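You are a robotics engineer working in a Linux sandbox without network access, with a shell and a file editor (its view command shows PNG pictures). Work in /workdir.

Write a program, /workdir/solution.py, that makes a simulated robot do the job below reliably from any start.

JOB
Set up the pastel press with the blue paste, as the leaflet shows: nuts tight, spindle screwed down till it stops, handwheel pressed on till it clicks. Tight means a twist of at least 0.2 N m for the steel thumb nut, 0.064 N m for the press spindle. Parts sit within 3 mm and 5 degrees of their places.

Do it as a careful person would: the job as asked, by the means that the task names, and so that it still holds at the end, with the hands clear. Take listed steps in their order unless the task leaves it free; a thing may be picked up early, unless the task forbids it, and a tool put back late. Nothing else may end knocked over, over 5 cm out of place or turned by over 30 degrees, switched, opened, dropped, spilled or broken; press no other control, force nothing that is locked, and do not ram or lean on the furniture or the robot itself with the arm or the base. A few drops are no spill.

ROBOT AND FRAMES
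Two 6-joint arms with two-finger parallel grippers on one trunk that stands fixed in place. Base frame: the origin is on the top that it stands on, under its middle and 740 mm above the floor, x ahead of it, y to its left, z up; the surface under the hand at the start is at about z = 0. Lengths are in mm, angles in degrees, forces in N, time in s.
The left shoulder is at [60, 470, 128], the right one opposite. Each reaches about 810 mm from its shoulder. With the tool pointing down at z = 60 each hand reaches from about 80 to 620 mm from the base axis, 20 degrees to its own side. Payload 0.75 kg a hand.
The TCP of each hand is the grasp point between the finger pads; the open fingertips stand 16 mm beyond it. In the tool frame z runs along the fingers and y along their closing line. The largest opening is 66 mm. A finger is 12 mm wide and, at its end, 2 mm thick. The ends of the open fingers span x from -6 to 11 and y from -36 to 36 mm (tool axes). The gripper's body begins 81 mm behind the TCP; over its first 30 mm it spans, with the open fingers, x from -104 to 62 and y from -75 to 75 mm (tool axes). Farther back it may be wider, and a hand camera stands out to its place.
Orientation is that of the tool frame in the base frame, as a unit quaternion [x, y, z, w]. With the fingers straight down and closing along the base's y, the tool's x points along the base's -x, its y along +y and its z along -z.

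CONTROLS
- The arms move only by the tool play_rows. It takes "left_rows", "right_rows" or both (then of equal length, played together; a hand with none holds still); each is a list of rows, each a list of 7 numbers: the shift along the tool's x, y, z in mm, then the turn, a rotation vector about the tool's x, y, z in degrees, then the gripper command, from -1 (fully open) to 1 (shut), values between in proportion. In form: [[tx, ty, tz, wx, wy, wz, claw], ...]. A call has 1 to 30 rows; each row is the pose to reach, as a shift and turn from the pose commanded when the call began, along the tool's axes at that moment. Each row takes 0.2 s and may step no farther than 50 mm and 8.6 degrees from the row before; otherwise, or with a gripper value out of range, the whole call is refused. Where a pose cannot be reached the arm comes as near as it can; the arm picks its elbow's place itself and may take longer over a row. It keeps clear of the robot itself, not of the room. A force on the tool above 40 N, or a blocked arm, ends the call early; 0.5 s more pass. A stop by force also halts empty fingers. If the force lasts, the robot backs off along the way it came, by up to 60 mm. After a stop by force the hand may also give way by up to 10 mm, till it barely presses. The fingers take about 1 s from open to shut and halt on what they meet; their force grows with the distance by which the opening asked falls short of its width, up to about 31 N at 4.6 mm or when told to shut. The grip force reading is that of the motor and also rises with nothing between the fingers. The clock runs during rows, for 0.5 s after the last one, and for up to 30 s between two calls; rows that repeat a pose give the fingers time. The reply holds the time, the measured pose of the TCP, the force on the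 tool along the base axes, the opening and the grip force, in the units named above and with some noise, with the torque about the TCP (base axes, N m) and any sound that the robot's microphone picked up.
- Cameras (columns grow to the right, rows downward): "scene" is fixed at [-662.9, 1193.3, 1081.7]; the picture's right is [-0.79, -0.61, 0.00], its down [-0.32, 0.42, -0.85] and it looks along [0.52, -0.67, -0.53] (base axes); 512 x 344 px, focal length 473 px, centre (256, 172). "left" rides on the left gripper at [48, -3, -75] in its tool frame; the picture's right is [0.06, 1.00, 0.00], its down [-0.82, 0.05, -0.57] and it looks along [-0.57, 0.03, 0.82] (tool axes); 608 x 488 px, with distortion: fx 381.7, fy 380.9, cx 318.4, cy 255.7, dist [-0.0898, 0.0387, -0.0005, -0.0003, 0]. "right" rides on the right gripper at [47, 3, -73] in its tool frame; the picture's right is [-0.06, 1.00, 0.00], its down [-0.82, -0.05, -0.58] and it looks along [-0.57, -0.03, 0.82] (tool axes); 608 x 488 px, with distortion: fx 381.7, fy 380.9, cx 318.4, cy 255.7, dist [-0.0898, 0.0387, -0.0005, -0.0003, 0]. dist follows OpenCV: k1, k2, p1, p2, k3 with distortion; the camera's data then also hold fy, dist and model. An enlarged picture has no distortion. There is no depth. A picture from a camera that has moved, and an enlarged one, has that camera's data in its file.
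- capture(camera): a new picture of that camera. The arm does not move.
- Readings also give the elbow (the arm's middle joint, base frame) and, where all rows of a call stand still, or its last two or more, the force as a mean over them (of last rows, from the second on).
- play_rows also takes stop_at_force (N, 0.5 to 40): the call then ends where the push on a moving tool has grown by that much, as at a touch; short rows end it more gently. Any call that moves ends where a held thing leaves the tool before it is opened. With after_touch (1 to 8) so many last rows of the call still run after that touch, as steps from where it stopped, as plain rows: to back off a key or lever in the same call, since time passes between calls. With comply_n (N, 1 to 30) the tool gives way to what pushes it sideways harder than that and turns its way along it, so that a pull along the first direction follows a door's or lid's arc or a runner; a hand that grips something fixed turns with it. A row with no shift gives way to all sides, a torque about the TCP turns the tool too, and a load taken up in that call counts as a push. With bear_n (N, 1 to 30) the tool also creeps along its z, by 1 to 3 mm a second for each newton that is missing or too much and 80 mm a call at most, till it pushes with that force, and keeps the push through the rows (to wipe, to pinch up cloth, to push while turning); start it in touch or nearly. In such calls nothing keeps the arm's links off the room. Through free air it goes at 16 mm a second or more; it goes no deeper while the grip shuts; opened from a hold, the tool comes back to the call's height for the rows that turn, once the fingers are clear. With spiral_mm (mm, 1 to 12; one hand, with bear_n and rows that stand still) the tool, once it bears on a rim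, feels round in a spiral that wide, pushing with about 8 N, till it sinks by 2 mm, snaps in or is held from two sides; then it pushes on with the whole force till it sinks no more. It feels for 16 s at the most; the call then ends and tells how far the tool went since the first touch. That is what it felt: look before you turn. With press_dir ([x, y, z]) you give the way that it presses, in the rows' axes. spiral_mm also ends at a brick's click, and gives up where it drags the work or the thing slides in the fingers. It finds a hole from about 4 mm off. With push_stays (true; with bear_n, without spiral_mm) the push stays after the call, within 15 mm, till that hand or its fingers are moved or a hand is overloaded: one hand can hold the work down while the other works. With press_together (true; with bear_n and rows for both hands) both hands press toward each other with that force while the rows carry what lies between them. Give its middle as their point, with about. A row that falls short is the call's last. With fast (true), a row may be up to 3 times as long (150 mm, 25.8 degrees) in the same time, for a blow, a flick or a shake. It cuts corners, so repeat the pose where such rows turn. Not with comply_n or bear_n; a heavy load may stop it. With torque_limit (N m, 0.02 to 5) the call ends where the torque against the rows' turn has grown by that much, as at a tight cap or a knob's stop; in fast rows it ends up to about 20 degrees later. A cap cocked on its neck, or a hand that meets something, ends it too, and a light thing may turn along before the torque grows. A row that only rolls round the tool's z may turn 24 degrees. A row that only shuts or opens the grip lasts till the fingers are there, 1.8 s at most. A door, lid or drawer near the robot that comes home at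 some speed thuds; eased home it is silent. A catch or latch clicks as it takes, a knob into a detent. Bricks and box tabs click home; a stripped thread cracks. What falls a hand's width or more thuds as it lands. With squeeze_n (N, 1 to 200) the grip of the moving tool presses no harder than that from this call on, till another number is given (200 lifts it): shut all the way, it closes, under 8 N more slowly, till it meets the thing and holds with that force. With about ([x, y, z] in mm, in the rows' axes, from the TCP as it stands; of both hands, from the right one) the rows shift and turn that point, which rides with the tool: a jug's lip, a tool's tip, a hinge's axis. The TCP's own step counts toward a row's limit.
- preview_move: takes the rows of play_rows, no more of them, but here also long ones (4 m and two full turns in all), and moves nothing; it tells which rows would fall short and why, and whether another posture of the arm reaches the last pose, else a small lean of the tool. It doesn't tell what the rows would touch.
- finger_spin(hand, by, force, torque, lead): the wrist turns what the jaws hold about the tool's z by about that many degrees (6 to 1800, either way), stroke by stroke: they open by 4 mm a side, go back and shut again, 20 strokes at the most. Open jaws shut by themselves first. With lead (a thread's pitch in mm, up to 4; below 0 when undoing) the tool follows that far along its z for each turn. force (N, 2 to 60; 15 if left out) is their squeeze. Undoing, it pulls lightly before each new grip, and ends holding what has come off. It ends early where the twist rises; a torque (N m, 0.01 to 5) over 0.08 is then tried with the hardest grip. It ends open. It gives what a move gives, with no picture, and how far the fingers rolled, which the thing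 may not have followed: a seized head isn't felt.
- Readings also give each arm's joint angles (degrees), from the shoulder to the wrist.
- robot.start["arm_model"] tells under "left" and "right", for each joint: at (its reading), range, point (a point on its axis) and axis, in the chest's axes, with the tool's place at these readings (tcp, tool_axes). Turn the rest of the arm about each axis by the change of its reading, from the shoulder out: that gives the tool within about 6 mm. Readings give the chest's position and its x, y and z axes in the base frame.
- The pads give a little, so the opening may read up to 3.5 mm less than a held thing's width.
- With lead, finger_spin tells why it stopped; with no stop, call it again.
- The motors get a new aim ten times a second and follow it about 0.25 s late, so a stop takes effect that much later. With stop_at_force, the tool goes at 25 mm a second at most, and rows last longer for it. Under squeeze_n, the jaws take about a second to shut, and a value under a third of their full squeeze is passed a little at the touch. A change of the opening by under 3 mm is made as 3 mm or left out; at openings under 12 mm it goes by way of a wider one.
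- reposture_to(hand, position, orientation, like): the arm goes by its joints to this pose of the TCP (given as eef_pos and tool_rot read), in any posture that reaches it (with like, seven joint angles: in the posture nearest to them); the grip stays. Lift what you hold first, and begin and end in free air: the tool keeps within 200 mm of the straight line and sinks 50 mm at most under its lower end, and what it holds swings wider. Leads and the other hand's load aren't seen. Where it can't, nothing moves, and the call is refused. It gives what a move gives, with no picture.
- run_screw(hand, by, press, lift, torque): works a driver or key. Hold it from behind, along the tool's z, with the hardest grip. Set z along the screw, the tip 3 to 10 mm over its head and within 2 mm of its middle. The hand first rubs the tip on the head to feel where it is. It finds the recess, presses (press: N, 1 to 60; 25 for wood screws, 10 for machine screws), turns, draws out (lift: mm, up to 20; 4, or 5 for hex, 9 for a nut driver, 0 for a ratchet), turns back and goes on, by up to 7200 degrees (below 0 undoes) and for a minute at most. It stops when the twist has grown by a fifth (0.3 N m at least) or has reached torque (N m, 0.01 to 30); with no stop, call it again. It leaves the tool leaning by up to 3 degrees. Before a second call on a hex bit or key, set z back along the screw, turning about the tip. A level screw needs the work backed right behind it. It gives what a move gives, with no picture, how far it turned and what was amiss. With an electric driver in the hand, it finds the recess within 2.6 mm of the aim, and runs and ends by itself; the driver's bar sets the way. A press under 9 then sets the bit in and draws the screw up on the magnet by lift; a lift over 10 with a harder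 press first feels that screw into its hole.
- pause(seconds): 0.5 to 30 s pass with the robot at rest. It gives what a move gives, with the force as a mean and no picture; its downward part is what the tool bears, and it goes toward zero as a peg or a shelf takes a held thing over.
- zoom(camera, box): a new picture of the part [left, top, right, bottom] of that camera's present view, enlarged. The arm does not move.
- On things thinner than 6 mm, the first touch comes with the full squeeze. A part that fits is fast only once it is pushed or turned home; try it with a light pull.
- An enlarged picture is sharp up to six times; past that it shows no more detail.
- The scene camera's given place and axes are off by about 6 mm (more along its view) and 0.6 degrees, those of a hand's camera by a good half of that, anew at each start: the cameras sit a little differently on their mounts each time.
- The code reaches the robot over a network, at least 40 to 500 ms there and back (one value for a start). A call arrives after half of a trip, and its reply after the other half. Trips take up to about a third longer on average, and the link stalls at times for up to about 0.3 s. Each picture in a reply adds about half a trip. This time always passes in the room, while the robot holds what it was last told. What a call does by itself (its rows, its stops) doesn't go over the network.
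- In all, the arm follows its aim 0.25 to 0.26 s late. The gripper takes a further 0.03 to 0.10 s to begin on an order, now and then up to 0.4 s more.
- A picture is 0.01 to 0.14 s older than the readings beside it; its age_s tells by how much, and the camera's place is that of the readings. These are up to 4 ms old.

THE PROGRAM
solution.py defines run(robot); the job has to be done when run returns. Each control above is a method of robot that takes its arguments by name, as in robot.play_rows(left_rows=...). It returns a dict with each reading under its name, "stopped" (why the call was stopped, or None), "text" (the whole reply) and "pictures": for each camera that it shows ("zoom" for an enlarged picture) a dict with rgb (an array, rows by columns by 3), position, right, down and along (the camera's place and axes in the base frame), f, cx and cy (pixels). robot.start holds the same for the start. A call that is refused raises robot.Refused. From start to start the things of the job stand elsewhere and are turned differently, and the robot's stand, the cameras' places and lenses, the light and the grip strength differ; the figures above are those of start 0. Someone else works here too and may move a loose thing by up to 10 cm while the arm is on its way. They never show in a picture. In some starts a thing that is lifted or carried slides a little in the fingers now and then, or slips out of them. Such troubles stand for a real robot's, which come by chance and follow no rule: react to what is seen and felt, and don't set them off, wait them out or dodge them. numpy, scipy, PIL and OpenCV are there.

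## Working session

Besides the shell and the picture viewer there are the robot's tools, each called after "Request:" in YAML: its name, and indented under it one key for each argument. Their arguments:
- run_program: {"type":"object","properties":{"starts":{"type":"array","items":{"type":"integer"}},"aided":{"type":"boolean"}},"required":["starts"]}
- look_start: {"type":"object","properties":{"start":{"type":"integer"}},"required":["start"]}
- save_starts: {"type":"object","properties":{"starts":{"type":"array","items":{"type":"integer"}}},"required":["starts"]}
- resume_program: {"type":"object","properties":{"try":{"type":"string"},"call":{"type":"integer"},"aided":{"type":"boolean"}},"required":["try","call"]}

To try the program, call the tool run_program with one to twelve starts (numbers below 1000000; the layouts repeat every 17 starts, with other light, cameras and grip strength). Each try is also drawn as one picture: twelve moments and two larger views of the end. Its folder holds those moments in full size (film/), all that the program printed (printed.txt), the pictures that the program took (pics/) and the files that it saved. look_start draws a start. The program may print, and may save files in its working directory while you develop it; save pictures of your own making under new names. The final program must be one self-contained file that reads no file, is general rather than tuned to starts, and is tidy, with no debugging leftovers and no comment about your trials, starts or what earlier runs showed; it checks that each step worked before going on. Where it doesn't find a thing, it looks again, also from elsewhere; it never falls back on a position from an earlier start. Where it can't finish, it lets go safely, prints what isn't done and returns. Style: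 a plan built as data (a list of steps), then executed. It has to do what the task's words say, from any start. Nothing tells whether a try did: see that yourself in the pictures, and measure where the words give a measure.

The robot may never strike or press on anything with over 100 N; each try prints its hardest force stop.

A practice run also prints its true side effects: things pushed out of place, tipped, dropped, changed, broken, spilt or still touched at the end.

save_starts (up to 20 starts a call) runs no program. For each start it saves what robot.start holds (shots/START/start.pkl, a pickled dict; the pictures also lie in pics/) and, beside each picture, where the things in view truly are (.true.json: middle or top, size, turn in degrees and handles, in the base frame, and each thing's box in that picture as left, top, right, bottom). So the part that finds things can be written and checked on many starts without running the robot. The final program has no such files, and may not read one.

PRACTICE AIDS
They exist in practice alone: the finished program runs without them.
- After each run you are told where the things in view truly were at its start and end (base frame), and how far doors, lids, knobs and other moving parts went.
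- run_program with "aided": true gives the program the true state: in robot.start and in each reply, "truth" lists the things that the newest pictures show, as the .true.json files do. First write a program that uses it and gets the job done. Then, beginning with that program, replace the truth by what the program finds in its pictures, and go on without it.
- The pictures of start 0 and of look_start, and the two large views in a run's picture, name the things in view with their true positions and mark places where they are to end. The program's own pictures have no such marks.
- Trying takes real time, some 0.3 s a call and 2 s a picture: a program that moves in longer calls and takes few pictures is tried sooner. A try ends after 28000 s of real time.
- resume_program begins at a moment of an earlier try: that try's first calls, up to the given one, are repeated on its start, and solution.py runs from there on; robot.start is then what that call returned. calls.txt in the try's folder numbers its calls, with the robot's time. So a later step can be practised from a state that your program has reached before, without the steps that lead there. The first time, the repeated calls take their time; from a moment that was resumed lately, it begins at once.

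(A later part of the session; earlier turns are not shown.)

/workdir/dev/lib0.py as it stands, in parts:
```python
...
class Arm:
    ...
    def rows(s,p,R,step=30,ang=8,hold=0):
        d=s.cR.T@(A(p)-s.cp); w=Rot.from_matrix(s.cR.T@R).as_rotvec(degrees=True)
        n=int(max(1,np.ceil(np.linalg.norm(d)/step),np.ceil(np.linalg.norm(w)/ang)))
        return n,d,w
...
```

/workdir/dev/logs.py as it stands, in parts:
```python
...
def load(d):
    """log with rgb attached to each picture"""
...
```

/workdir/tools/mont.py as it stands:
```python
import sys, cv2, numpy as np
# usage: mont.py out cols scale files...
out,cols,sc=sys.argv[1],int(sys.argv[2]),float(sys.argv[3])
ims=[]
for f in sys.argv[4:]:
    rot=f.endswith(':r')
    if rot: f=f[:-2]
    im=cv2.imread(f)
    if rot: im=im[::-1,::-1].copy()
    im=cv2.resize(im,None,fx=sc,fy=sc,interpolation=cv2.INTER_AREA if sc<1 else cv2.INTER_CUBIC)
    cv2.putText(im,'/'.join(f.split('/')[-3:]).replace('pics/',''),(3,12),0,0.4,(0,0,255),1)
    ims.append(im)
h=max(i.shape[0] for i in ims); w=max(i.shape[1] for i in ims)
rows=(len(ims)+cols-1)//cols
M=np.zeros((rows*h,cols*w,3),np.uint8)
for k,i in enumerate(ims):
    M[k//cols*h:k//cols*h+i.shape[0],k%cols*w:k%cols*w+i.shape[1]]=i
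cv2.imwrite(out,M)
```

```bash
cd /workdir && cat > tools/tz.py <<'EOF'
import pickle,sys,numpy as np,glob
from scipy.spatial.transform import Rotation as R
np.set_printoptions(precision=1,suppress=True,linewidth=200)
d=glob.glob('/workdir/runs/%s'%sys.argv[1])[0]
L=pickle.load(open(d+'/log.pkl','rb')); n=len(open(d+'/calls.txt').read().strip().split('\n')); base=n-(len(L)-1)
a,b=int(sys.argv[2]),int(sys.argv[3]); out=[]
for i,(name,kw,r) in enumerate(L):
    k=base+i
    if not a<=k<=b or name!='play_rows': continue
    side='left' if 'left_rows' in kw else 'right'; rows=kw[side+'_rows']
    if abs(rows[-1][5])<2: continue
    z=R.from_quat(r[side+'_tool_rot']).as_matrix()[:,2]
    out.append('%d:%+.0f%s %.2f%s'%(k,rows[-1][5],'g' if rows[-1][6]==1 else 'o',-z@r[side+'_wrist_torque'],'!' if r['stopped'] else ''))
print(' | '.join(out))
EOF
python3 tools/tz.py 028_start9 358 712; echo; python3 tools/tz.py 028_start12 292 529; echo; for r in 020 021 022 023 024 025 026 027; do echo $r; python3 tools/tz.py ${r}_start3 0 999 | cut -c1-1500; done
```

```text
359:-131o -0.02 | 366:-100g 0.01 | 367:+100o 0.00 | 368:-100g 0.04 | 369:+100o -0.02 | 370:-100g 0.02 | 371:+100o -0.02 | 372:-100g 0.04 | 373:+100o -0.03 | 376:-100g 0.02 | 377:+100o -0.00 | 378:-100g -0.06! | 381:-64o 0.01 | 382:+45g 0.06 | 383:-45o -0.03 | 384:+45g 0.04 | 385:-45o -0.00 | 386:+45g 0.04 | 387:-45o 0.01 | 388:+45g 0.06 | 389:-45o -0.02 | 398:-100g 0.05 | 399:+100o -0.02 | 400:-100g 0.01 | 401:+100o -0.03 | 402:-166g -0.20! | 405:-137o -0.01 | 406:+45g -0.09! | 409:-24o 0.00 | 414:+91o 0.02 | 415:+52o 0.01 | 424:-13g 0.03 | 438:+57o -0.02 | 439:-19o -0.08 | 447:+157g 0.01 | 449:-158o 0.01 | 451:+158g -0.06! | 455:-9o -0.02 | 459:+44g 0.00 | 461:-44o -0.01 | 467:+44g 0.04 | 469:-44o -0.02 | 474:+44g -0.01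 | 476:-44o 0.02 | 479:+44g 0.00 | 481:-44o 0.01 | 491:+158g 0.01 | 493:-158o 0.02 | 495:+158g -0.00 | 497:-158o -0.00 | 499:+158g 0.04 | 501:-158o -0.01 | 503:+158g -0.05! | 507:-17o -0.05 | 509:+44g 0.03 | 511:-44o -0.03 | 513:+44g 0.03 | 515:-44o 0.00 | 517:+44g 0.09 | 519:-44o 0.00 | 521:+44g 0.01 | 523:-44o -0.01 | 533:+167g -0.06! | 537:-9o 0.00 | 539:+44g -0.02 | 541:-44o -0.04 | 543:+44g 0.04 | 545:-44o 0.03 | 547:+44g 0.02 | 549:-44o 0.01 | 551:+44g 0.06 | 553:-44o -0.03 | 562:+167g 0.02 | 564:-168o 0.01 | 566:+168g 0.03 | 568:-168o 0.02 | 570:+168g -0.08! | 574:-10o 0.00 | 576:+44g 0.07 | 578:-44o -0.01 | 580:+44g -0.00 | 582:-44o -0.02 | 584:+44g 0.01 | 586:-44o -0.03 | 588:+44g 0.02 | 590:-44o -0.01 | 600:+167g 0.09 | 602:-168o -0.03 | 604:+168g 0.01 | 606:-168o -0.01 | 608:+168g -0.06! | 612:-104o -0.05 | 614:+44g 0.11! | 618:-38o -0.00 | 623:+19o 0.01 | 624:-68o 0.07 | 633:+10g -0.02 | 650:-130o -0.04 | 659:-100g 0.04 | 660:+100o 0.00 | 662:-100g 0.01 | 663:+100o -0.04 | 666:-100g 0.02 | 667:+100o -0.00 | 668:-100g -0.00 | 669:+100o 0.01 | 670:-100g -0.04! | 673:-74o -0.02 | 674:+45g -0.04 | 675:-45o -0.03 | 676:+45g 0.04 | 677:-45o -0.03 | 678:+45g 0.04 | 679:-45o 0.03 | 680:+45g 0.04 | 681:-45o -0.01 | 691:-100g 0.06 | 692:+100o -0.01 | 693:-100g 0.01 | 694:+100o -0.03 | 695:-100g 0.03 | 696:+100o -0.02 | 697:+126g 0.04 | 698:-126o 0.01 | 701:+150g -0.05! | 704:-60o -0.05 | 705:+45g -0.18! | 708:-20o 0.02

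293:-129o -0.02 | 303:-100g 0.07 | 304:+100o -0.03 | 305:-100g 0.02 | 306:+100o -0.01 | 307:-100g 0.01 | 308:+100o -0.02 | 309:-100g 0.04 | 310:+100o 0.02 | 311:-100g 0.01 | 312:+100o -0.00 | 313:-100g 0.03 | 314:+100o -0.05 | 315:-100g -0.02 | 316:+100o -0.00 | 317:-102g 0.03 | 318:+102o -0.38 | 319:+150g 0.12 | 320:-3o 0.04 | 321:-147o -0.01 | 328:+150g 0.04 | 329:-150o 0.03 | 330:+150g -0.12! | 333:-33o -0.02 | 334:+45g -0.19! | 337:-15o -0.01 | 342:+126o -0.01 | 351:+69g -0.00 | 352:+64g -0.01 | 366:-88o 0.01 | 367:-73o 0.01 | 374:-100g 0.02 | 375:+100o -0.03 | 376:-100g 0.02 | 377:+100o 0.00 | 378:-100g 0.04 | 379:+100o 0.00 | 380:-100g 0.06 | 381:+100o 0.01 | 382:-100g 0.05 | 383:+100o 0.03 | 386:-100g 0.01 | 387:+100o 0.02 | 388:-100g 0.07 | 389:+100o 0.01 | 390:-102g 0.02 | 391:+102o 0.01 | 394:+150g -0.11! | 397:-112o -0.02 | 398:+45g -0.09! | 401:-12o -0.01 | 406:+144o -0.04 | 416:-11g 0.01 | 431:-53o -0.02 | 440:+101g -0.10 | 442:-101o -0.03 | 444:+101g -0.05 | 446:-101o -0.01 | 448:+101g -0.08 | 450:-101o -0.03 | 452:+101g -0.04 | 454:-101o -0.00 | 456:+101g -0.01 | 458:-101o -0.04 | 460:+101g 0.03 | 462:-101o 0.01 | 464:+101g -0.02 | 466:-101o -0.03 | 468:+101g 0.00 | 470:-101o -0.04 | 472:+101g -0.01 | 474:-101o 0.01 | 476:+101g 0.03 | 478:-101o 0.03 | 480:+101g 0.04 | 482:-101o -0.01 | 485:+101g -0.04 | 487:-101o 0.00 | 489:+101g -0.01 | 491:-101o 0.01 | 494:+101g -0.02 | 496:-101o -0.01 | 499:+101g -0.11 | 501:-101o 0.02 | 503:+101g -0.03 | 505:-101o -0.01 | 507:+84g 0.02 | 509:-84o -0.02 | 511:+101g 0.02 | 513:-101o -0.01 | 515:+101g -0.03! | 519:-32o 0.02 | 521:+37g -0.10! | 525:-3o 0.01

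020

021

022

023
229:-47g 0.01
024
196:-83o 0.00 | 197:-63o -0.06 | 208:-30g -0.02 | 232:+42o -0.03 | 256:-146o -0.03 | 264:+280g 0.01 | 265:-280o -0.00 | 266:+280g 0.08 | 268:-280o 0.01 | 269:+280g 0.03 | 270:-280o -0.04 | 271:+280g 0.04 | 273:-280o 0.01 | 274:+280g 0.02 | 275:-280o -0.01 | 276:+280g 0.03 | 278:-280o -0.02 | 279:+280g 0.03 | 280:-280o -0.01 | 281:+280g 0.05 | 283:-280o -0.04 | 284:+280g 0.41 | 285:-280o 0.01 | 286:+280g 0.06 | 288:-280o -0.03 | 291:+4g 0.08 | 292:+4g 0.06 | 294:+4g 0.09 | 295:+4g 0.08 | 296:+4g 0.05 | 298:+4g 0.06 | 299:+4g -0.01 | 300:+4g 0.03 | 302:+4g 0.02 | 303:+4g 0.00 | 304:+4g 0.02 | 306:+4g 0.02 | 307:+4g -0.00 | 308:+4g 0.05
025
289:+100g -0.17! | 310:+115o -0.00 | 322:-48g -0.00 | 334:-138o -0.06 | 336:+280g 0.06 | 338:-280o -0.02 | 339:+280g -0.02 | 341:-280o 0.03 | 342:+280g 0.03 | 344:-280o -0.00
026
347:+300g 0.04 | 348:-300o -0.02 | 349:+300g -0.01 | 350:-300o 0.02 | 351:+300g 0.03 | 352:-300o -0.02 | 353:+300g 0.01 | 355:-300o -0.00 | 357:+100g 0.02 | 359:+100g 0.05! | 361:+3g 0.50 | 363:+3g 0.54 | 369:-8o -0.01
027
426:-31o 0.01 | 434:+3g 0.28 | 436:+3g 0.38 | 438:+3g 0.30 | 440:+3g 0.28 | 442:+3g 0.25 | 444:+3g 0.19 | 446:+3g -0.02 | 448:+3g 0.08 | 450:+3g 0.20 | 452:+3g 0.25
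```

```bash
cd /workdir && grep -h -A1 " check " runs/028_start*/log.txt | grep -v "^--" | paste - - | sed 's/  */ /g; s/\[ /[/g; s/ \]/]/g; s/TRUTH [a-z]* true-believed//; s/believed tilt.*//' | sort -k3,3 -s | cut -c1-150
```

```text
[185] check barrel 0.71 312 [-1.22 -0.01 -0.19 -0.03 0.22 -0.]	[185]  [-1.24 0.11 0.] at [-1. 0. 93.] yaw 66.0 tilt 0 
[161] check barrel 0.78 174 [0.78 0.68 2.34 0.27 0.07 0.]	[161]  [-0.74 1.34 0.] at [-1. 1. 93.] yaw -85.0 tilt 0 
[154] check barrel 0.73 197 [-0.76 0.13 0.46 0.16 0. 0.]	[154]  [0.25 -1.09 0.] at [0. -1. 93.] yaw -134.0 tilt 0 
[150] check barrel 0.77 175 [0.47 0.47 2.39 0.26 -0.37 -0.]	[150]  [-0.04 1.15 0.] at [-1. 2. 93.] yaw 91.0 tilt 0 
[161] check barrel 0.78 250 [0.69 -0.26 0.11 -0.27 -0.29 -0.]	[161]  [0.46 -0.09 0.] at [0. -1. 93.] yaw -34.0 tilt 0 
[160] check barrel 0.74 186 [0.87 -0.06 2.13 0.51 -1.77 0.]	[160]  [-0.99 0.27 0.] at [-1. 0. 93.] yaw 73.0 tilt 0 
[167] check barrel 0.73 307 [0.49 0.18 -0.16 0. 0.29 0.]	[167]  [0.37 0.43 0.] at [1. 1. 93.] yaw 138.0 tilt 0 
[194] check barrel 0.79 178 [0.22 0.71 2.1 0.38 -0.2 -0.]	[194]  [-0.5 -0.04 0.] at [-1. 0. 93.] yaw 90.0 tilt 0 
[156] check die 0.88 462 [0.27 -0.09 -0.41 0.02 -0.11 -0.]	[156]  [0. 0. 0.] at [0. 0. 54.] yaw 15.0 tilt 0 
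[129] check die 0.89 451 [0.34 -0.38 -0.23 0.02 -0.15 0.]	[129]  [0. 0. 0.] at [0. 0. 54.] yaw 173.0 tilt 0 
[128] check die 0.8 428 [0.35 -0.2 0.19 -0.01 -0.05 0.]	[128]  [0. 0. 0.] at [0. 0. 54.] yaw -63.0 tilt 0 
[125] check die 0.72 442 [-1.45 -0.33 0.17 0.05 0.29 -0.]	[125]  [-1. 1. 0.] at [-1. 1. 54.] yaw -124.0 tilt 0 
[133] check die 0.91 452 [-0.14 -0.8 -0.22 -0.01 0.03 0.]	[133]  [-1. -1. 0.] at [-1. -1. 54.] yaw 58.0 tilt 0 
[134] check die 0.76 424 [-0.01 0.02 0.15 0.06 0.35 -0.]	[134]  [0. 0. 0.] at [0. 0. 54.] yaw 20.0 tilt 0 
[145] check die 0.84 425 [0.15 -0.83 0.32 0.21 -0.28 0.]	[145]  [1. 1. 0.] at [1. 1. 54.] yaw 30.0 tilt 0 
[164] check die 0.7 447 [-0.32 0.32 0.17 -0.02 0.21 0.]	[164]  [0. 0. 0.] at [0. 0. 54.] yaw -138.0 tilt 0 
[565] check handwheel 0.69 315 [0.55 -1.17 -0.19 -0.03 -0.03 -0.]	[565]  [1.04 0.21 -0.5] at [-1. -1. 220.] yaw -66.0 tilt 0 
[578] check handwheel 0.68 312 [-0.01 0.42 0.26 -0.14 -0.08 -0.]	[578]  [-0.25 0.05 0.] at [-1. -1. 219.] yaw -66.0 tilt 0 
[450] check handwheel 0.67 334 [0.44 -1.05 -0.45 -0.17 0.11 -0.]	[450]  [1.49 0.14 -0.5] at [0. -1. 220.] yaw 107.0 tilt 0 
[463] check handwheel 0.65 329 [0.26 0.11 -0.01 -0.18 -0.02 -0.]	[463]  [0.36 0.29 0.] at [0. -1. 219.] yaw 106.0 tilt 0 
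[551] check handwheel 0.66 334 [-0.39 -0.18 -0.27 -0.15 0.01 -0.]	[551]  [-0.26 -0.03 -0.5] at [1. -1. 220.] yaw -79.0 tilt 0 
[569] check handwheel 0.64 360 [0.3 0.85 -0.04 -0.04 -0.04 0.]	[569]  [-0.22 0.4 0.] at [1. -1. 219.] yaw -79.0 tilt 0 
[749] check handwheel 0.66 355 [-0.32 -0.04 -0.37 -0.15 0.11 0.]	[749]  [0.57 0.11 -0.5] at [0. -1. 220.] yaw -126.0 tilt 0 
[765] check handwheel 0.65 353 [0.41 0.06 0.01 -0.02 0.02 0.]	[765]  [0.69 0.4 0.] at [0. -1. 219.] yaw -126.0 tilt 0 
[350] check nut 0.89 131 [-0.66 0.03 1.66 -0.39 -1.13 -0.]	[350]  [0. 0. -0.2] at [0. -58. 185.] yaw 142.0 tilt 0 
[413] check nut 0.89 125 [0.12 0.09 1.72 0.81 0.71 -0.]	[413]  [-0.23 -0.22 -0.5] at [0. -58. 177.] yaw 123.0 tilt 0 
[437] check nut 0.84 129 [-1.1 0.03 2.33 -0.24 -0.7 -0.]	[437]  [0. -0. -0.2] at [0. 58. 185.] yaw 39.0 tilt 0 
[476] check nut 0.92 125 [0.49 -0.18 1.79 0.71 0.56 0.]	[476]  [-0.06 0.14 -0.5] at [0. 58. 177.] yaw 7.0 tilt 0 
[267] check nut 0.86 130 [-0.37 0.15 1.95 0.31 -1.12 -0.]	[267]  [0. 0. -0.2] at [0. -58. 185.] yaw 66.0 tilt 0 
[303] check nut 0.84 126 [0.16 -0.25 2.55 0.86 0.62 -0.]	[303]  [0.01 0.12 -0.5] at [0. -58. 177.] yaw 48.0 tilt 0 
[326] check nut 0.77 136 [-0.67 0.13 1.58 0.12 -0.86 0.]	[326]  [0. -0. -0.2] at [0. 58. 185.] yaw 70.0 tilt 0 
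[364] check nut 0.77 147 [0.19 -0.14 7.71 -0.72 -1.05 -0.]	[364]  [0.69 0.11 6.5] at [0. 58. 184.] yaw -84.0 tilt 0 
[254] check nut 0.87 134 [-0.85 0.21 2.18 0.07 -1.23 0.]	[254]  [-0. 0. -0.2] at [0. -58. 185.] yaw -93.0 tilt 0 
[288] check nut 0.79 128 [0.49 0.04 2.17 0.49 1. -0.]	[288]  [-0.08 0.09 -0.5] at [0. -58. 177.] yaw -111.0 tilt 0 
[314] check nut 0.77 135 [-0.77 0.04 1.82 -0.02 -0.61 0.]	[314]  [-0. -0. -0.2] at [0. 58. 185.] yaw -38.0 tilt 0 
[355] check nut 0.78 138 [0.44 -0.28 1.7 1.1 0.86 0.]	[355]  [0.04 0.15 -0.5] at [0. 58. 177.] yaw -69.0 tilt 0 
[292] check nut 0.88 134 [-0.55 -0.18 1.23 -0.06 -1.13 -0.]	[292]  [-0. 0. -0.2] at [0. -58. 185.] yaw -13.0 tilt 0 
[340] check nut 0.9 126 [0.16 -0.05 2.2 0.9 0.44 -0.]	[340]  [-0.4 0.05 -0.5] at [0. -58. 177.] yaw -31.0 tilt 0 
[365] check nut 0.81 127 [0.45 -0.2 2.48 -0.2 0.48 0.]	[365]  [-0. -0. -0.2] at [0. 58. 185.] yaw -171.0 tilt 0 
[404] check nut 0.72 137 [0.55 -0.16 2.93 -0.27 0.33 0.]	[404]  [0.16 0.5 -0.5] at [0. 58. 177.] yaw 171.0 tilt 0 
[257] check nut 0.87 132 [-0.64 -0.01 2.06 -0.22 -1.27 -0.]	[257]  [0. -0. -0.2] at [0. -58. 185.] yaw -147.0 tilt 0 
[305] check nut 0.81 129 [-0.17 0.14 2.03 0.72 0.92 -0.]	[305]  [-0.52 -0.14 -0.5] at [0. -58. 177.] yaw -164.0 tilt 0 
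[341] check nut 0.94 116 [0.2 0.14 3.31 -0.64 -1.97 -0.]	[341]  [-0. 0. -0.2] at [0. 58. 185.] yaw -59.0 tilt 0 
[267] check nut 0.85 126 [-0.58 0.36 2.24 0.51 -1.73 0.]	[267]  [0. -0. -0.2] at [0. -58. 185.] yaw 128.0 tilt 0 
[317] check nut 0.93 123 [0.07 0.18 1.98 0.63 1.07 -0.]	[317]  [-0.56 0.09 -0.5] at [0. -58. 177.] yaw 108.0 tilt 0 
[341] check nut 0.81 122 [-0.79 -0.01 3.25 -0.13 -0.38 -0.]	[341]  [-0. 0. -0.2] at [0. 58. 185.] yaw 151.0 tilt 0 
[358] check nut 0.85 137 [-0.76 0.21 2.04 0.14 -1.28 -0.]	[358]  [-0. 0. -0.2] at [0. -58. 185.] yaw 52.0 tilt 0 
[412] check nut 0.87 133 [0.17 0.21 1.73 1.09 0.22 -0.]	[412]  [-0.33 0.32 -0.5] at [0. -58. 177.] yaw 35.0 tilt 0 
[437] check nut 0.73 142 [-0.91 0.09 1.37 0.13 -0.78 0.]	[437]  [0. -0. -0.2] at [0. 58. 185.] yaw -166.0 tilt 0 
[621] check nut 0.73 142 [0.61 -0.38 0.8 -0.23 -1.07 0.]	[621]  [0.94 0.43 -0.5] at [0. 58. 177.] yaw 173.0 tilt 0 
[253] check piston 0.86 144 [-0.31 -0.42 1.46 0.04 0.33 -0.]	[253]  [0.74 0.32 0.] at [0. 0. 132.] yaw -95.0 tilt 0 
[211] check piston 0.8 143 [-0.6 -0.94 0.82 -0.3 0.97 -0.]	[211]  [-0.81 -0.21 0.] at [-2. 1. 132.] yaw 158.0 tilt 0 
[210] check piston 0.59 150 [-0.05 0.08 1.82 0.3 0.42 -0.]	[210]  [0.44 -0.5 0.] at [0. -1. 132.] yaw 168.0 tilt 0 
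[215] check piston 0.79 147 [-2.31 -0.25 1.67 0.19 0.96 0.]	[215]  [-0.56 0.53 0.] at [-2. 2. 132.] yaw -63.0 tilt 0 
[212] check piston 0.66 150 [-0.55 -0.69 0.53 0.12 1.33 0.]	[212]  [0.01 -0.3 0.] at [0. -1. 132.] yaw 102.0 tilt 0 
[208] check piston 0.62 150 [-0.99 -0.21 1.84 0.24 0.7 0.]	[208]  [0.54 -0.78 0.] at [0. -1. 132.] yaw -95.0 tilt 0 
[220] check piston 0.86 173 [-0.43 0.29 -0.02 0.03 0.35 -0.]	[220]  [-0.01 0.14 0.] at [1. 1. 132.] yaw 52.0 tilt 0 
[294] check piston 0.79 141 [-0.76 -0.92 -0.09 -0.2 0.47 0.]	[294]  [-0.96 0.81 0.] at [-2. 1. 132.] yaw -162.0 tilt 0 
[231] check slug 0.0 0 [0. 0. 0. 0. 0. 0.]	[231]  [0.73 0.33 0.] at [0. 0. 93.] yaw 160.0 tilt 0 
[186] check slug 0.0 0 [0. 0. 0. 0. 0. 0.]	[186]  [0.2 -0.16 0.] at [-1. 1. 93.] yaw -4.0 tilt 0 
[186] check slug 0.0 0 [0. 0. 0. 0. 0. 0.]	[186]  [0.4 -0.49 0.] at [0. -1. 93.] yaw 77.0 tilt 0 
[186] check slug 0.0 0 [0. 0. 0. 0. 0. 0.]	[186]  [-0.6 0.62 0.] at [-2. 2. 93.] yaw -36.0 tilt 0 
[189] check slug 0.0 0 [0. 0. 0. 0. 0. 0.]	[189]  [-1.09 0.44 0.] at [-1. 0. 93.] yaw -65.0 tilt 0 
[187] check slug 0.0 0 [0. 0. 0. 0. 0. 0.]	[187]  [0.47 -0.63 0.] at [0. -1. 93.] yaw -159.0 tilt 0 
[197] check slug 0.0 0 [0. 0. 0. 0. 0. 0.]	[197]  [-1.12 1.21 0.] at [0. 2. 93.] yaw 74.0 tilt 0 
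[271] check slug 0.0 0 [0. 0. 0. 0. 0. 0.]	[271]  [0.01 -0.1 0.] at [-1. 0. 93.] yaw 153.0 tilt 0 
[498] check spindle 0.85 105 [-0.09 0.05 0.35 0.01 -0.18 0.]	[498]  [-0.2 -0.27 0.] at [-1. -1. 196.] yaw 54.0 tilt 0 
[540] check spindle 0.93 105 [-0.18 0.57 -0.69 0.38 0.19 0.]	[540]  [0.38 0.22 0.5] at [-1. -1. 186.] yaw 56.0 tilt 0 
[379] check spindle 0.86 113 [0.35 0.26 -0.12 0.25 -0.54 -0.]	[379]  [0.19 -0.5 0.] at [0. -1. 196.] yaw -88.0 tilt 0 
[416] check spindle 0.89 112 [-0.7 0.55 -0.23 0.68 0.36 -0.]	[416]  [0.58 -0.21 0.5] at [0. -1. 186.] yaw -88.0 tilt 0 
[430] check spindle 0.67 129 [0.39 0.06 0.52 -0.04 -0.75 -0.]	[430]  [0.51 -0.33 0.] at [1. -1. 196.] yaw 120.0 tilt 0 
[528] check spindle 0.76 133 [0.51 0.49 1.46 1. -0.62 0.]	[528]  [0.62 0.03 0.5] at [1. -1. 186.] yaw 105.0 tilt 0 
[649] check spindle 0.68 125 [0.24 0.42 -0.01 0.48 -0.06 0.]	[649]  [0.01 -0.3 0.] at [0. -1. 196.] yaw -110.0 tilt 0 
[711] check spindle 0.91 111 [-0.27 0.38 -0.86 0.11 0.15 0.]	[711]  [0.64 0.31 0.5] at [0. -1. 186.] yaw -109.0 tilt 0 
[112] check tray 1.0 176 [-0.82 1.34 1.11 0. 0.36 0.24]	[112]  [0.5 -2. 0.] at [-71. -2. 16.] yaw -90.0 tilt 0 
[130] check tray 0.98 91 [0.51 1.32 1.83 0.05 -0.13 0.6]	[130]  [0.5 1. 0.] at [-25. 1. 16.] yaw -89.0 tilt 0 
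[89] check tray 1.0 133 [0.09 -1.06 1.36 0.12 -1.12 0.02]	[89]  [1.5 -1. 0.] at [-70. -1. 16.] yaw 90.0 tilt 0 
[107] check tray 0.98 91 [0.61 -0.99 1.66 0.18 -0.14 0.39]	[107]  [0.5 -1. 0.] at [-25. -1. 16.] yaw 90.0 tilt 0 
[86] check tray 0.98 182 [-1.83 0.93 0.7 0.06 0.54 -0.02]	[86]  [1.5 -1. 0.] at [-70. -1. 16.] yaw 90.0 tilt 0 
[105] check tray 0.98 95 [0.66 1.34 1.66 -0.21 0.19 0.04]	[105]  [0.5 1. 0.] at [-25. 1. 16.] yaw 90.0 tilt 0 
[87] check tray 1.0 140 [0.07 -1.22 1.31 0.11 -0.87 0.09]	[87]  [-2.5 -1. 0.] at [-74. -1. 16.] yaw 90.0 tilt 0 
[104] check tray 0.98 92 [0.13 -0.69 -1.47 0.16 -0.17 1.52]	[104]  [-0.5 0. 0.] at [-26. 0. 16.] yaw 91.0 tilt 0 
[88] check tray 1.0 143 [-0.01 0.33 0.95 0. -0.17 0.5]	[88]  [-0.5 1. 0.] at [-72. 1. 16.] yaw 91.0 tilt 0 
[104] check tray 0.54 93 [-0.08 1.24 0.29 -0.06 -0.63 -0.61]	[104]  [-0.5 1. 0.] at [-26. 1. 16.] yaw 87.0 tilt 0 
[89] check tray 0.8 137 [-0.32 -1.91 -0.73 0.18 2.12 -0.08]	[89]  [-0.5 -2. 0.] at [-72. -2. 16.] yaw 91.0 tilt 0 
[91] check tray 1.0 133 [0.02 -1.96 1.62 0.18 -0.67 0.44]	[91]  [0.5 -2. 0.] at [-71. -2. 16.] yaw 91.0 tilt 0 
[102] check tray 0.38 117 [0.07 -0.76 0.36 0.09 -0.65 -0.33]	[102]  [-20.5 -4. 0.] at [-92. -4. 16.] yaw -86.0 tilt 8 
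[91] check tray 0.97 134 [0.02 -1.73 -1.55 0.13 -0.11 0.03]	[91]  [1.5 -2. 0.] at [-70. -2. 16.] yaw -90.0 tilt 0 
[108] check tray 0.97 87 [0.21 -0.56 -1.49 0.25 -0.09 0.11]	[108]  [0.5 -1. 0.] at [-25. -1. 16.] yaw -90.0 tilt 0 
[95] check tray 0.96 133 [0.06 2.15 -1.95 -0.21 -0.34 -0.47]	[95]  [-2.5 2. 0.] at [-74. 2. 16.] yaw -91.0 tilt 0 
[115] check tray 0.64 87 [0.01 -1.19 1.8 0.1 -0.12 0.57]	[115]  [-44.5 -2. 0.] at [-70. -2. 16.] yaw -89.0 tilt 0 
[96] check tray 0.99 154 [-4.42 1.26 -2.1 -0.16 0.18 0.78]	[96]  [4.5 -2. 0.] at [-67. -2. 16.] yaw 91.0 tilt 0 
[89] check tray 0.71 127 [0.09 -1.98 -1.73 0.15 -0.39 -0.67]	[89]  [1.5 -2. 0.] at [-70. -2. 16.] yaw -89.0 tilt 0 
[108] check tray 0.63 93 [-0.22 0.42 1.52 0. -0.19 1.22]	[108]  [-14.5 0. 0.] at [-40. 0. 16.] yaw -89.0 tilt 0 
[331] check yoke 0.84 377 [-0.61 0.15 -0.42 0.04 -0.01 -0.24]	[331]  [0. -1. 0.] at [0. -1. 167.] yaw 90.0 tilt 0 
[244] check yoke 0.86 381 [-0.95 0.21 -0.56 -0.12 -0.07 0.22]	[244]  [0. -1. 0.] at [0. -1. 167.] yaw 90.0 tilt 0 
[235] check yoke 0.83 398 [-0.52 0.37 -0.55 0.06 0.13 -0.21]	[235]  [0. -1. 0.] at [0. -1. 167.] yaw 90.0 tilt 0 
[267] check yoke 0.93 399 [0.73 0.71 -0.79 -0.09 0.15 -0.14]	[267]  [-1. -1. 0.] at [-1. -1. 167.] yaw 90.0 tilt 0 
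[237] check yoke 0.85 375 [-0.66 0.54 -0.76 0.18 0.15 0.11]	[237]  [-1. -1. 0.] at [-1. -1. 167.] yaw -90.0 tilt 0 
[247] check yoke 0.84 380 [-0.8 0.28 -0.49 0.09 0.1 0.25]	[247]  [0. -1. 0.] at [0. -1. 167.] yaw -90.0 tilt 0 
[332] check yoke 0.85 395 [-1.1 0.39 -0.59 0.1 0.04 0.26]	[332]  [0. -1. 0.] at [0. -1. 167.] yaw 90.0 tilt 0 
```

```bash
cd /workdir && rm -f tmp/a.png; python3 tools/mont.py tmp/a.png 3 0.85 runs/028_start1/ov/0364.png runs/028_start2/ov/0341.png runs/028_start7/ov/0341.png runs/028_start0/ov/0413.png runs/028_start3/ov/0083.png runs/028_start3/ov/0089.png
```

```text
(no output)
```

View /workdir/tmp/a.png

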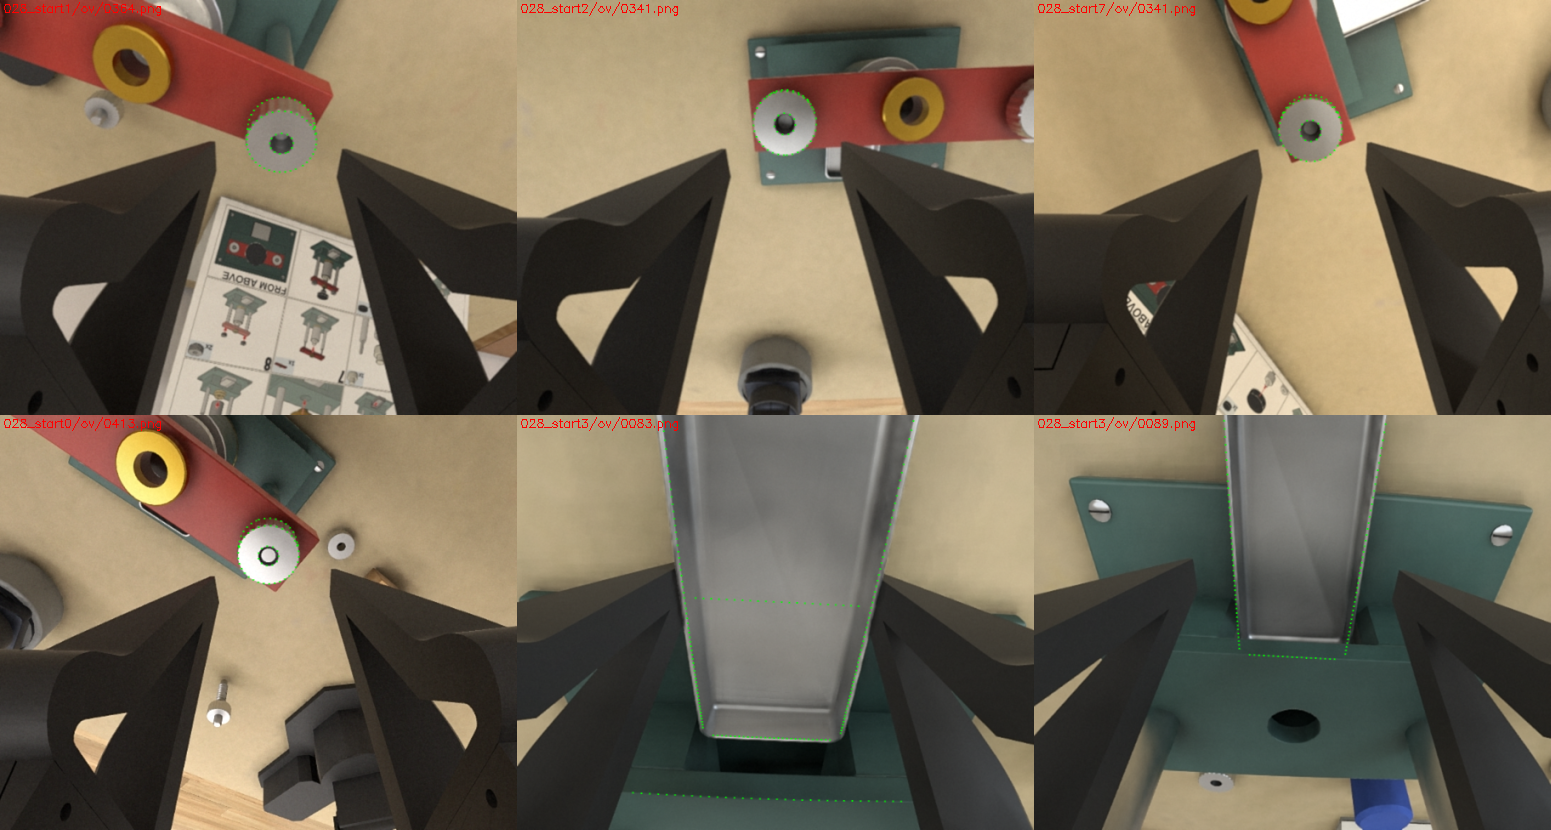

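```bash
cd /workdir && cat dev/logs.py && python3 - <<'EOF'
import pickle
L=pickle.load(open('/workdir/runs/028_start10/log.pkl','rb'))
n,kw,r=L[226]; print(n,kw); print({k:v for k,v in r.items() if k not in('text',)})
EOF
ls runs/028_start10/pics | head -8; du -sh runs; df -h /workdir | tail -1
```

```text
import pickle,glob,cv2,os
def load(d):
    """log with rgb attached to each picture"""
    log=pickle.load(open(d+'/log.pkl','rb'))
    files=sorted(glob.glob(d+'/pics/*.png'),key=lambda f:int(os.path.basename(f).split('_')[0]))
    later=[f for f in files if not os.path.basename(f).startswith('000_')]
    k=0
    for i,(n,kw,r) in enumerate(log):
        for c,p in r['pictures'].items():
            if i==0: f=f'{d}/pics/000_{c}.png'
            else: f=later[k]; k+=1
            p['file']=f
            if os.path.exists(f): p['rgb']=cv2.imread(f)[:,:,::-1].copy()
    return log
capture {'camera': 'right'}
{'stopped': None, 'taken': '', 'truth': [{'name': 'catch tray', 'centre': [235.0, -99.0, 16.0], 'size': [51.0, 110.0, 16.0], 'yaw': 90.0, 'tilt': 0, 'foot_top_z': [8.0, 24.0]}, {'name': 'brass die', 'centre': [260.0, -100.0, 54.0], 'size': [50.0, 50.0, 32.0], 'yaw': -63.0, 'tilt': 0, 'foot_top_z': [38.0, 70.0]}, {'name': 'steel barrel', 'centre': [260.0, -100.0, 93.0], 'size': [50.0, 50.0, 70.0], 'yaw': -134.0, 'tilt': 0, 'foot_top_z': [58.0, 128.0]}, {'name': 'blue paste slug', 'centre': [260.0, -101.0, 93.0], 'size': [38.0, 38.0, 46.0], 'yaw': 77.0, 'tilt': 0, 'foot_top_z': [70.0, 116.0]}, {'name': 'white piston', 'centre': [260.0, -101.0, 132.0], 'size': [39.0, 39.0, 32.0], 'yaw': 168.0, 'tilt': 0, 'foot_top_z': [116.0, 148.0]}, {'name': 'red yoke', 'centre': [260.0, -100.0, 203.0], 'size': [150.0, 34.0, 22.0], 'yaw': 90.0, 'tilt': 0, 'foot_top_z': [192.0, 214.0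]}, {'name': 'steel thumb nut', 'centre': [104.0, -326.0, 8.0], 'size': [27.0, 27.0, 15.0], 'yaw': -23.0, 'tilt': 0, 'foot_top_z': [0.0, 15.0]}, {'name': 'steel thumb nut', 'centre': [96.0, -252.0, 8.0], 'size': [27.0, 27.0, 15.0], 'yaw': -68.0, 'tilt': 0, 'foot_top_z': [0.0, 15.0]}, {'name': 'press spindle', 'centre': [367.0, -74.0, 37.0], 'size': [28.0, 28.0, 73.0], 'yaw': -100.0, 'tilt': 0, 'foot_top_z': [0.0, 73.0]}, {'name': 'black handwheel', 'centre': [371.0, -169.0, 9.0], 'size': [58.0, 58.0, 18.0], 'yaw': 91.0, 'tilt': 0, 'foot_top_z': [0.0, 18.0]}, {'name': 'press leaflet', 'centre': [531.0, 222.0, 133.0], 'size': [420.0, 193.0, 265.0], 'yaw': -94.0, 'tilt': 0, 'foot_top_z': [0.0, 265.0]}], 'pictures': {'right': {'position': array([ 255.1, -142.7,  283. ]), 'right': array([-0.9978,  0.0473, -0.0454]), 'down': array([0.0139, 0.8287, 0.5595]), 'along': array([ 0.0641,  0.5577, -0.8276]), 'f': 381.7, 'cx': 318.4, 'cy': 255.7, 'fy': 380.9, 'dist': array([-0.0898,  0.0387, -0.0005, -0.0003,  0.    ]), 'model': 'radial', 'age_s': 0.027}}}
000_left.json
000_left.png
000_right.json
000_right.png
000_scene.json
000_scene.png
006_left.json
006_left.png
1.6G	runs
/dev/vda        252G  3.0G   79G   4% /
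```

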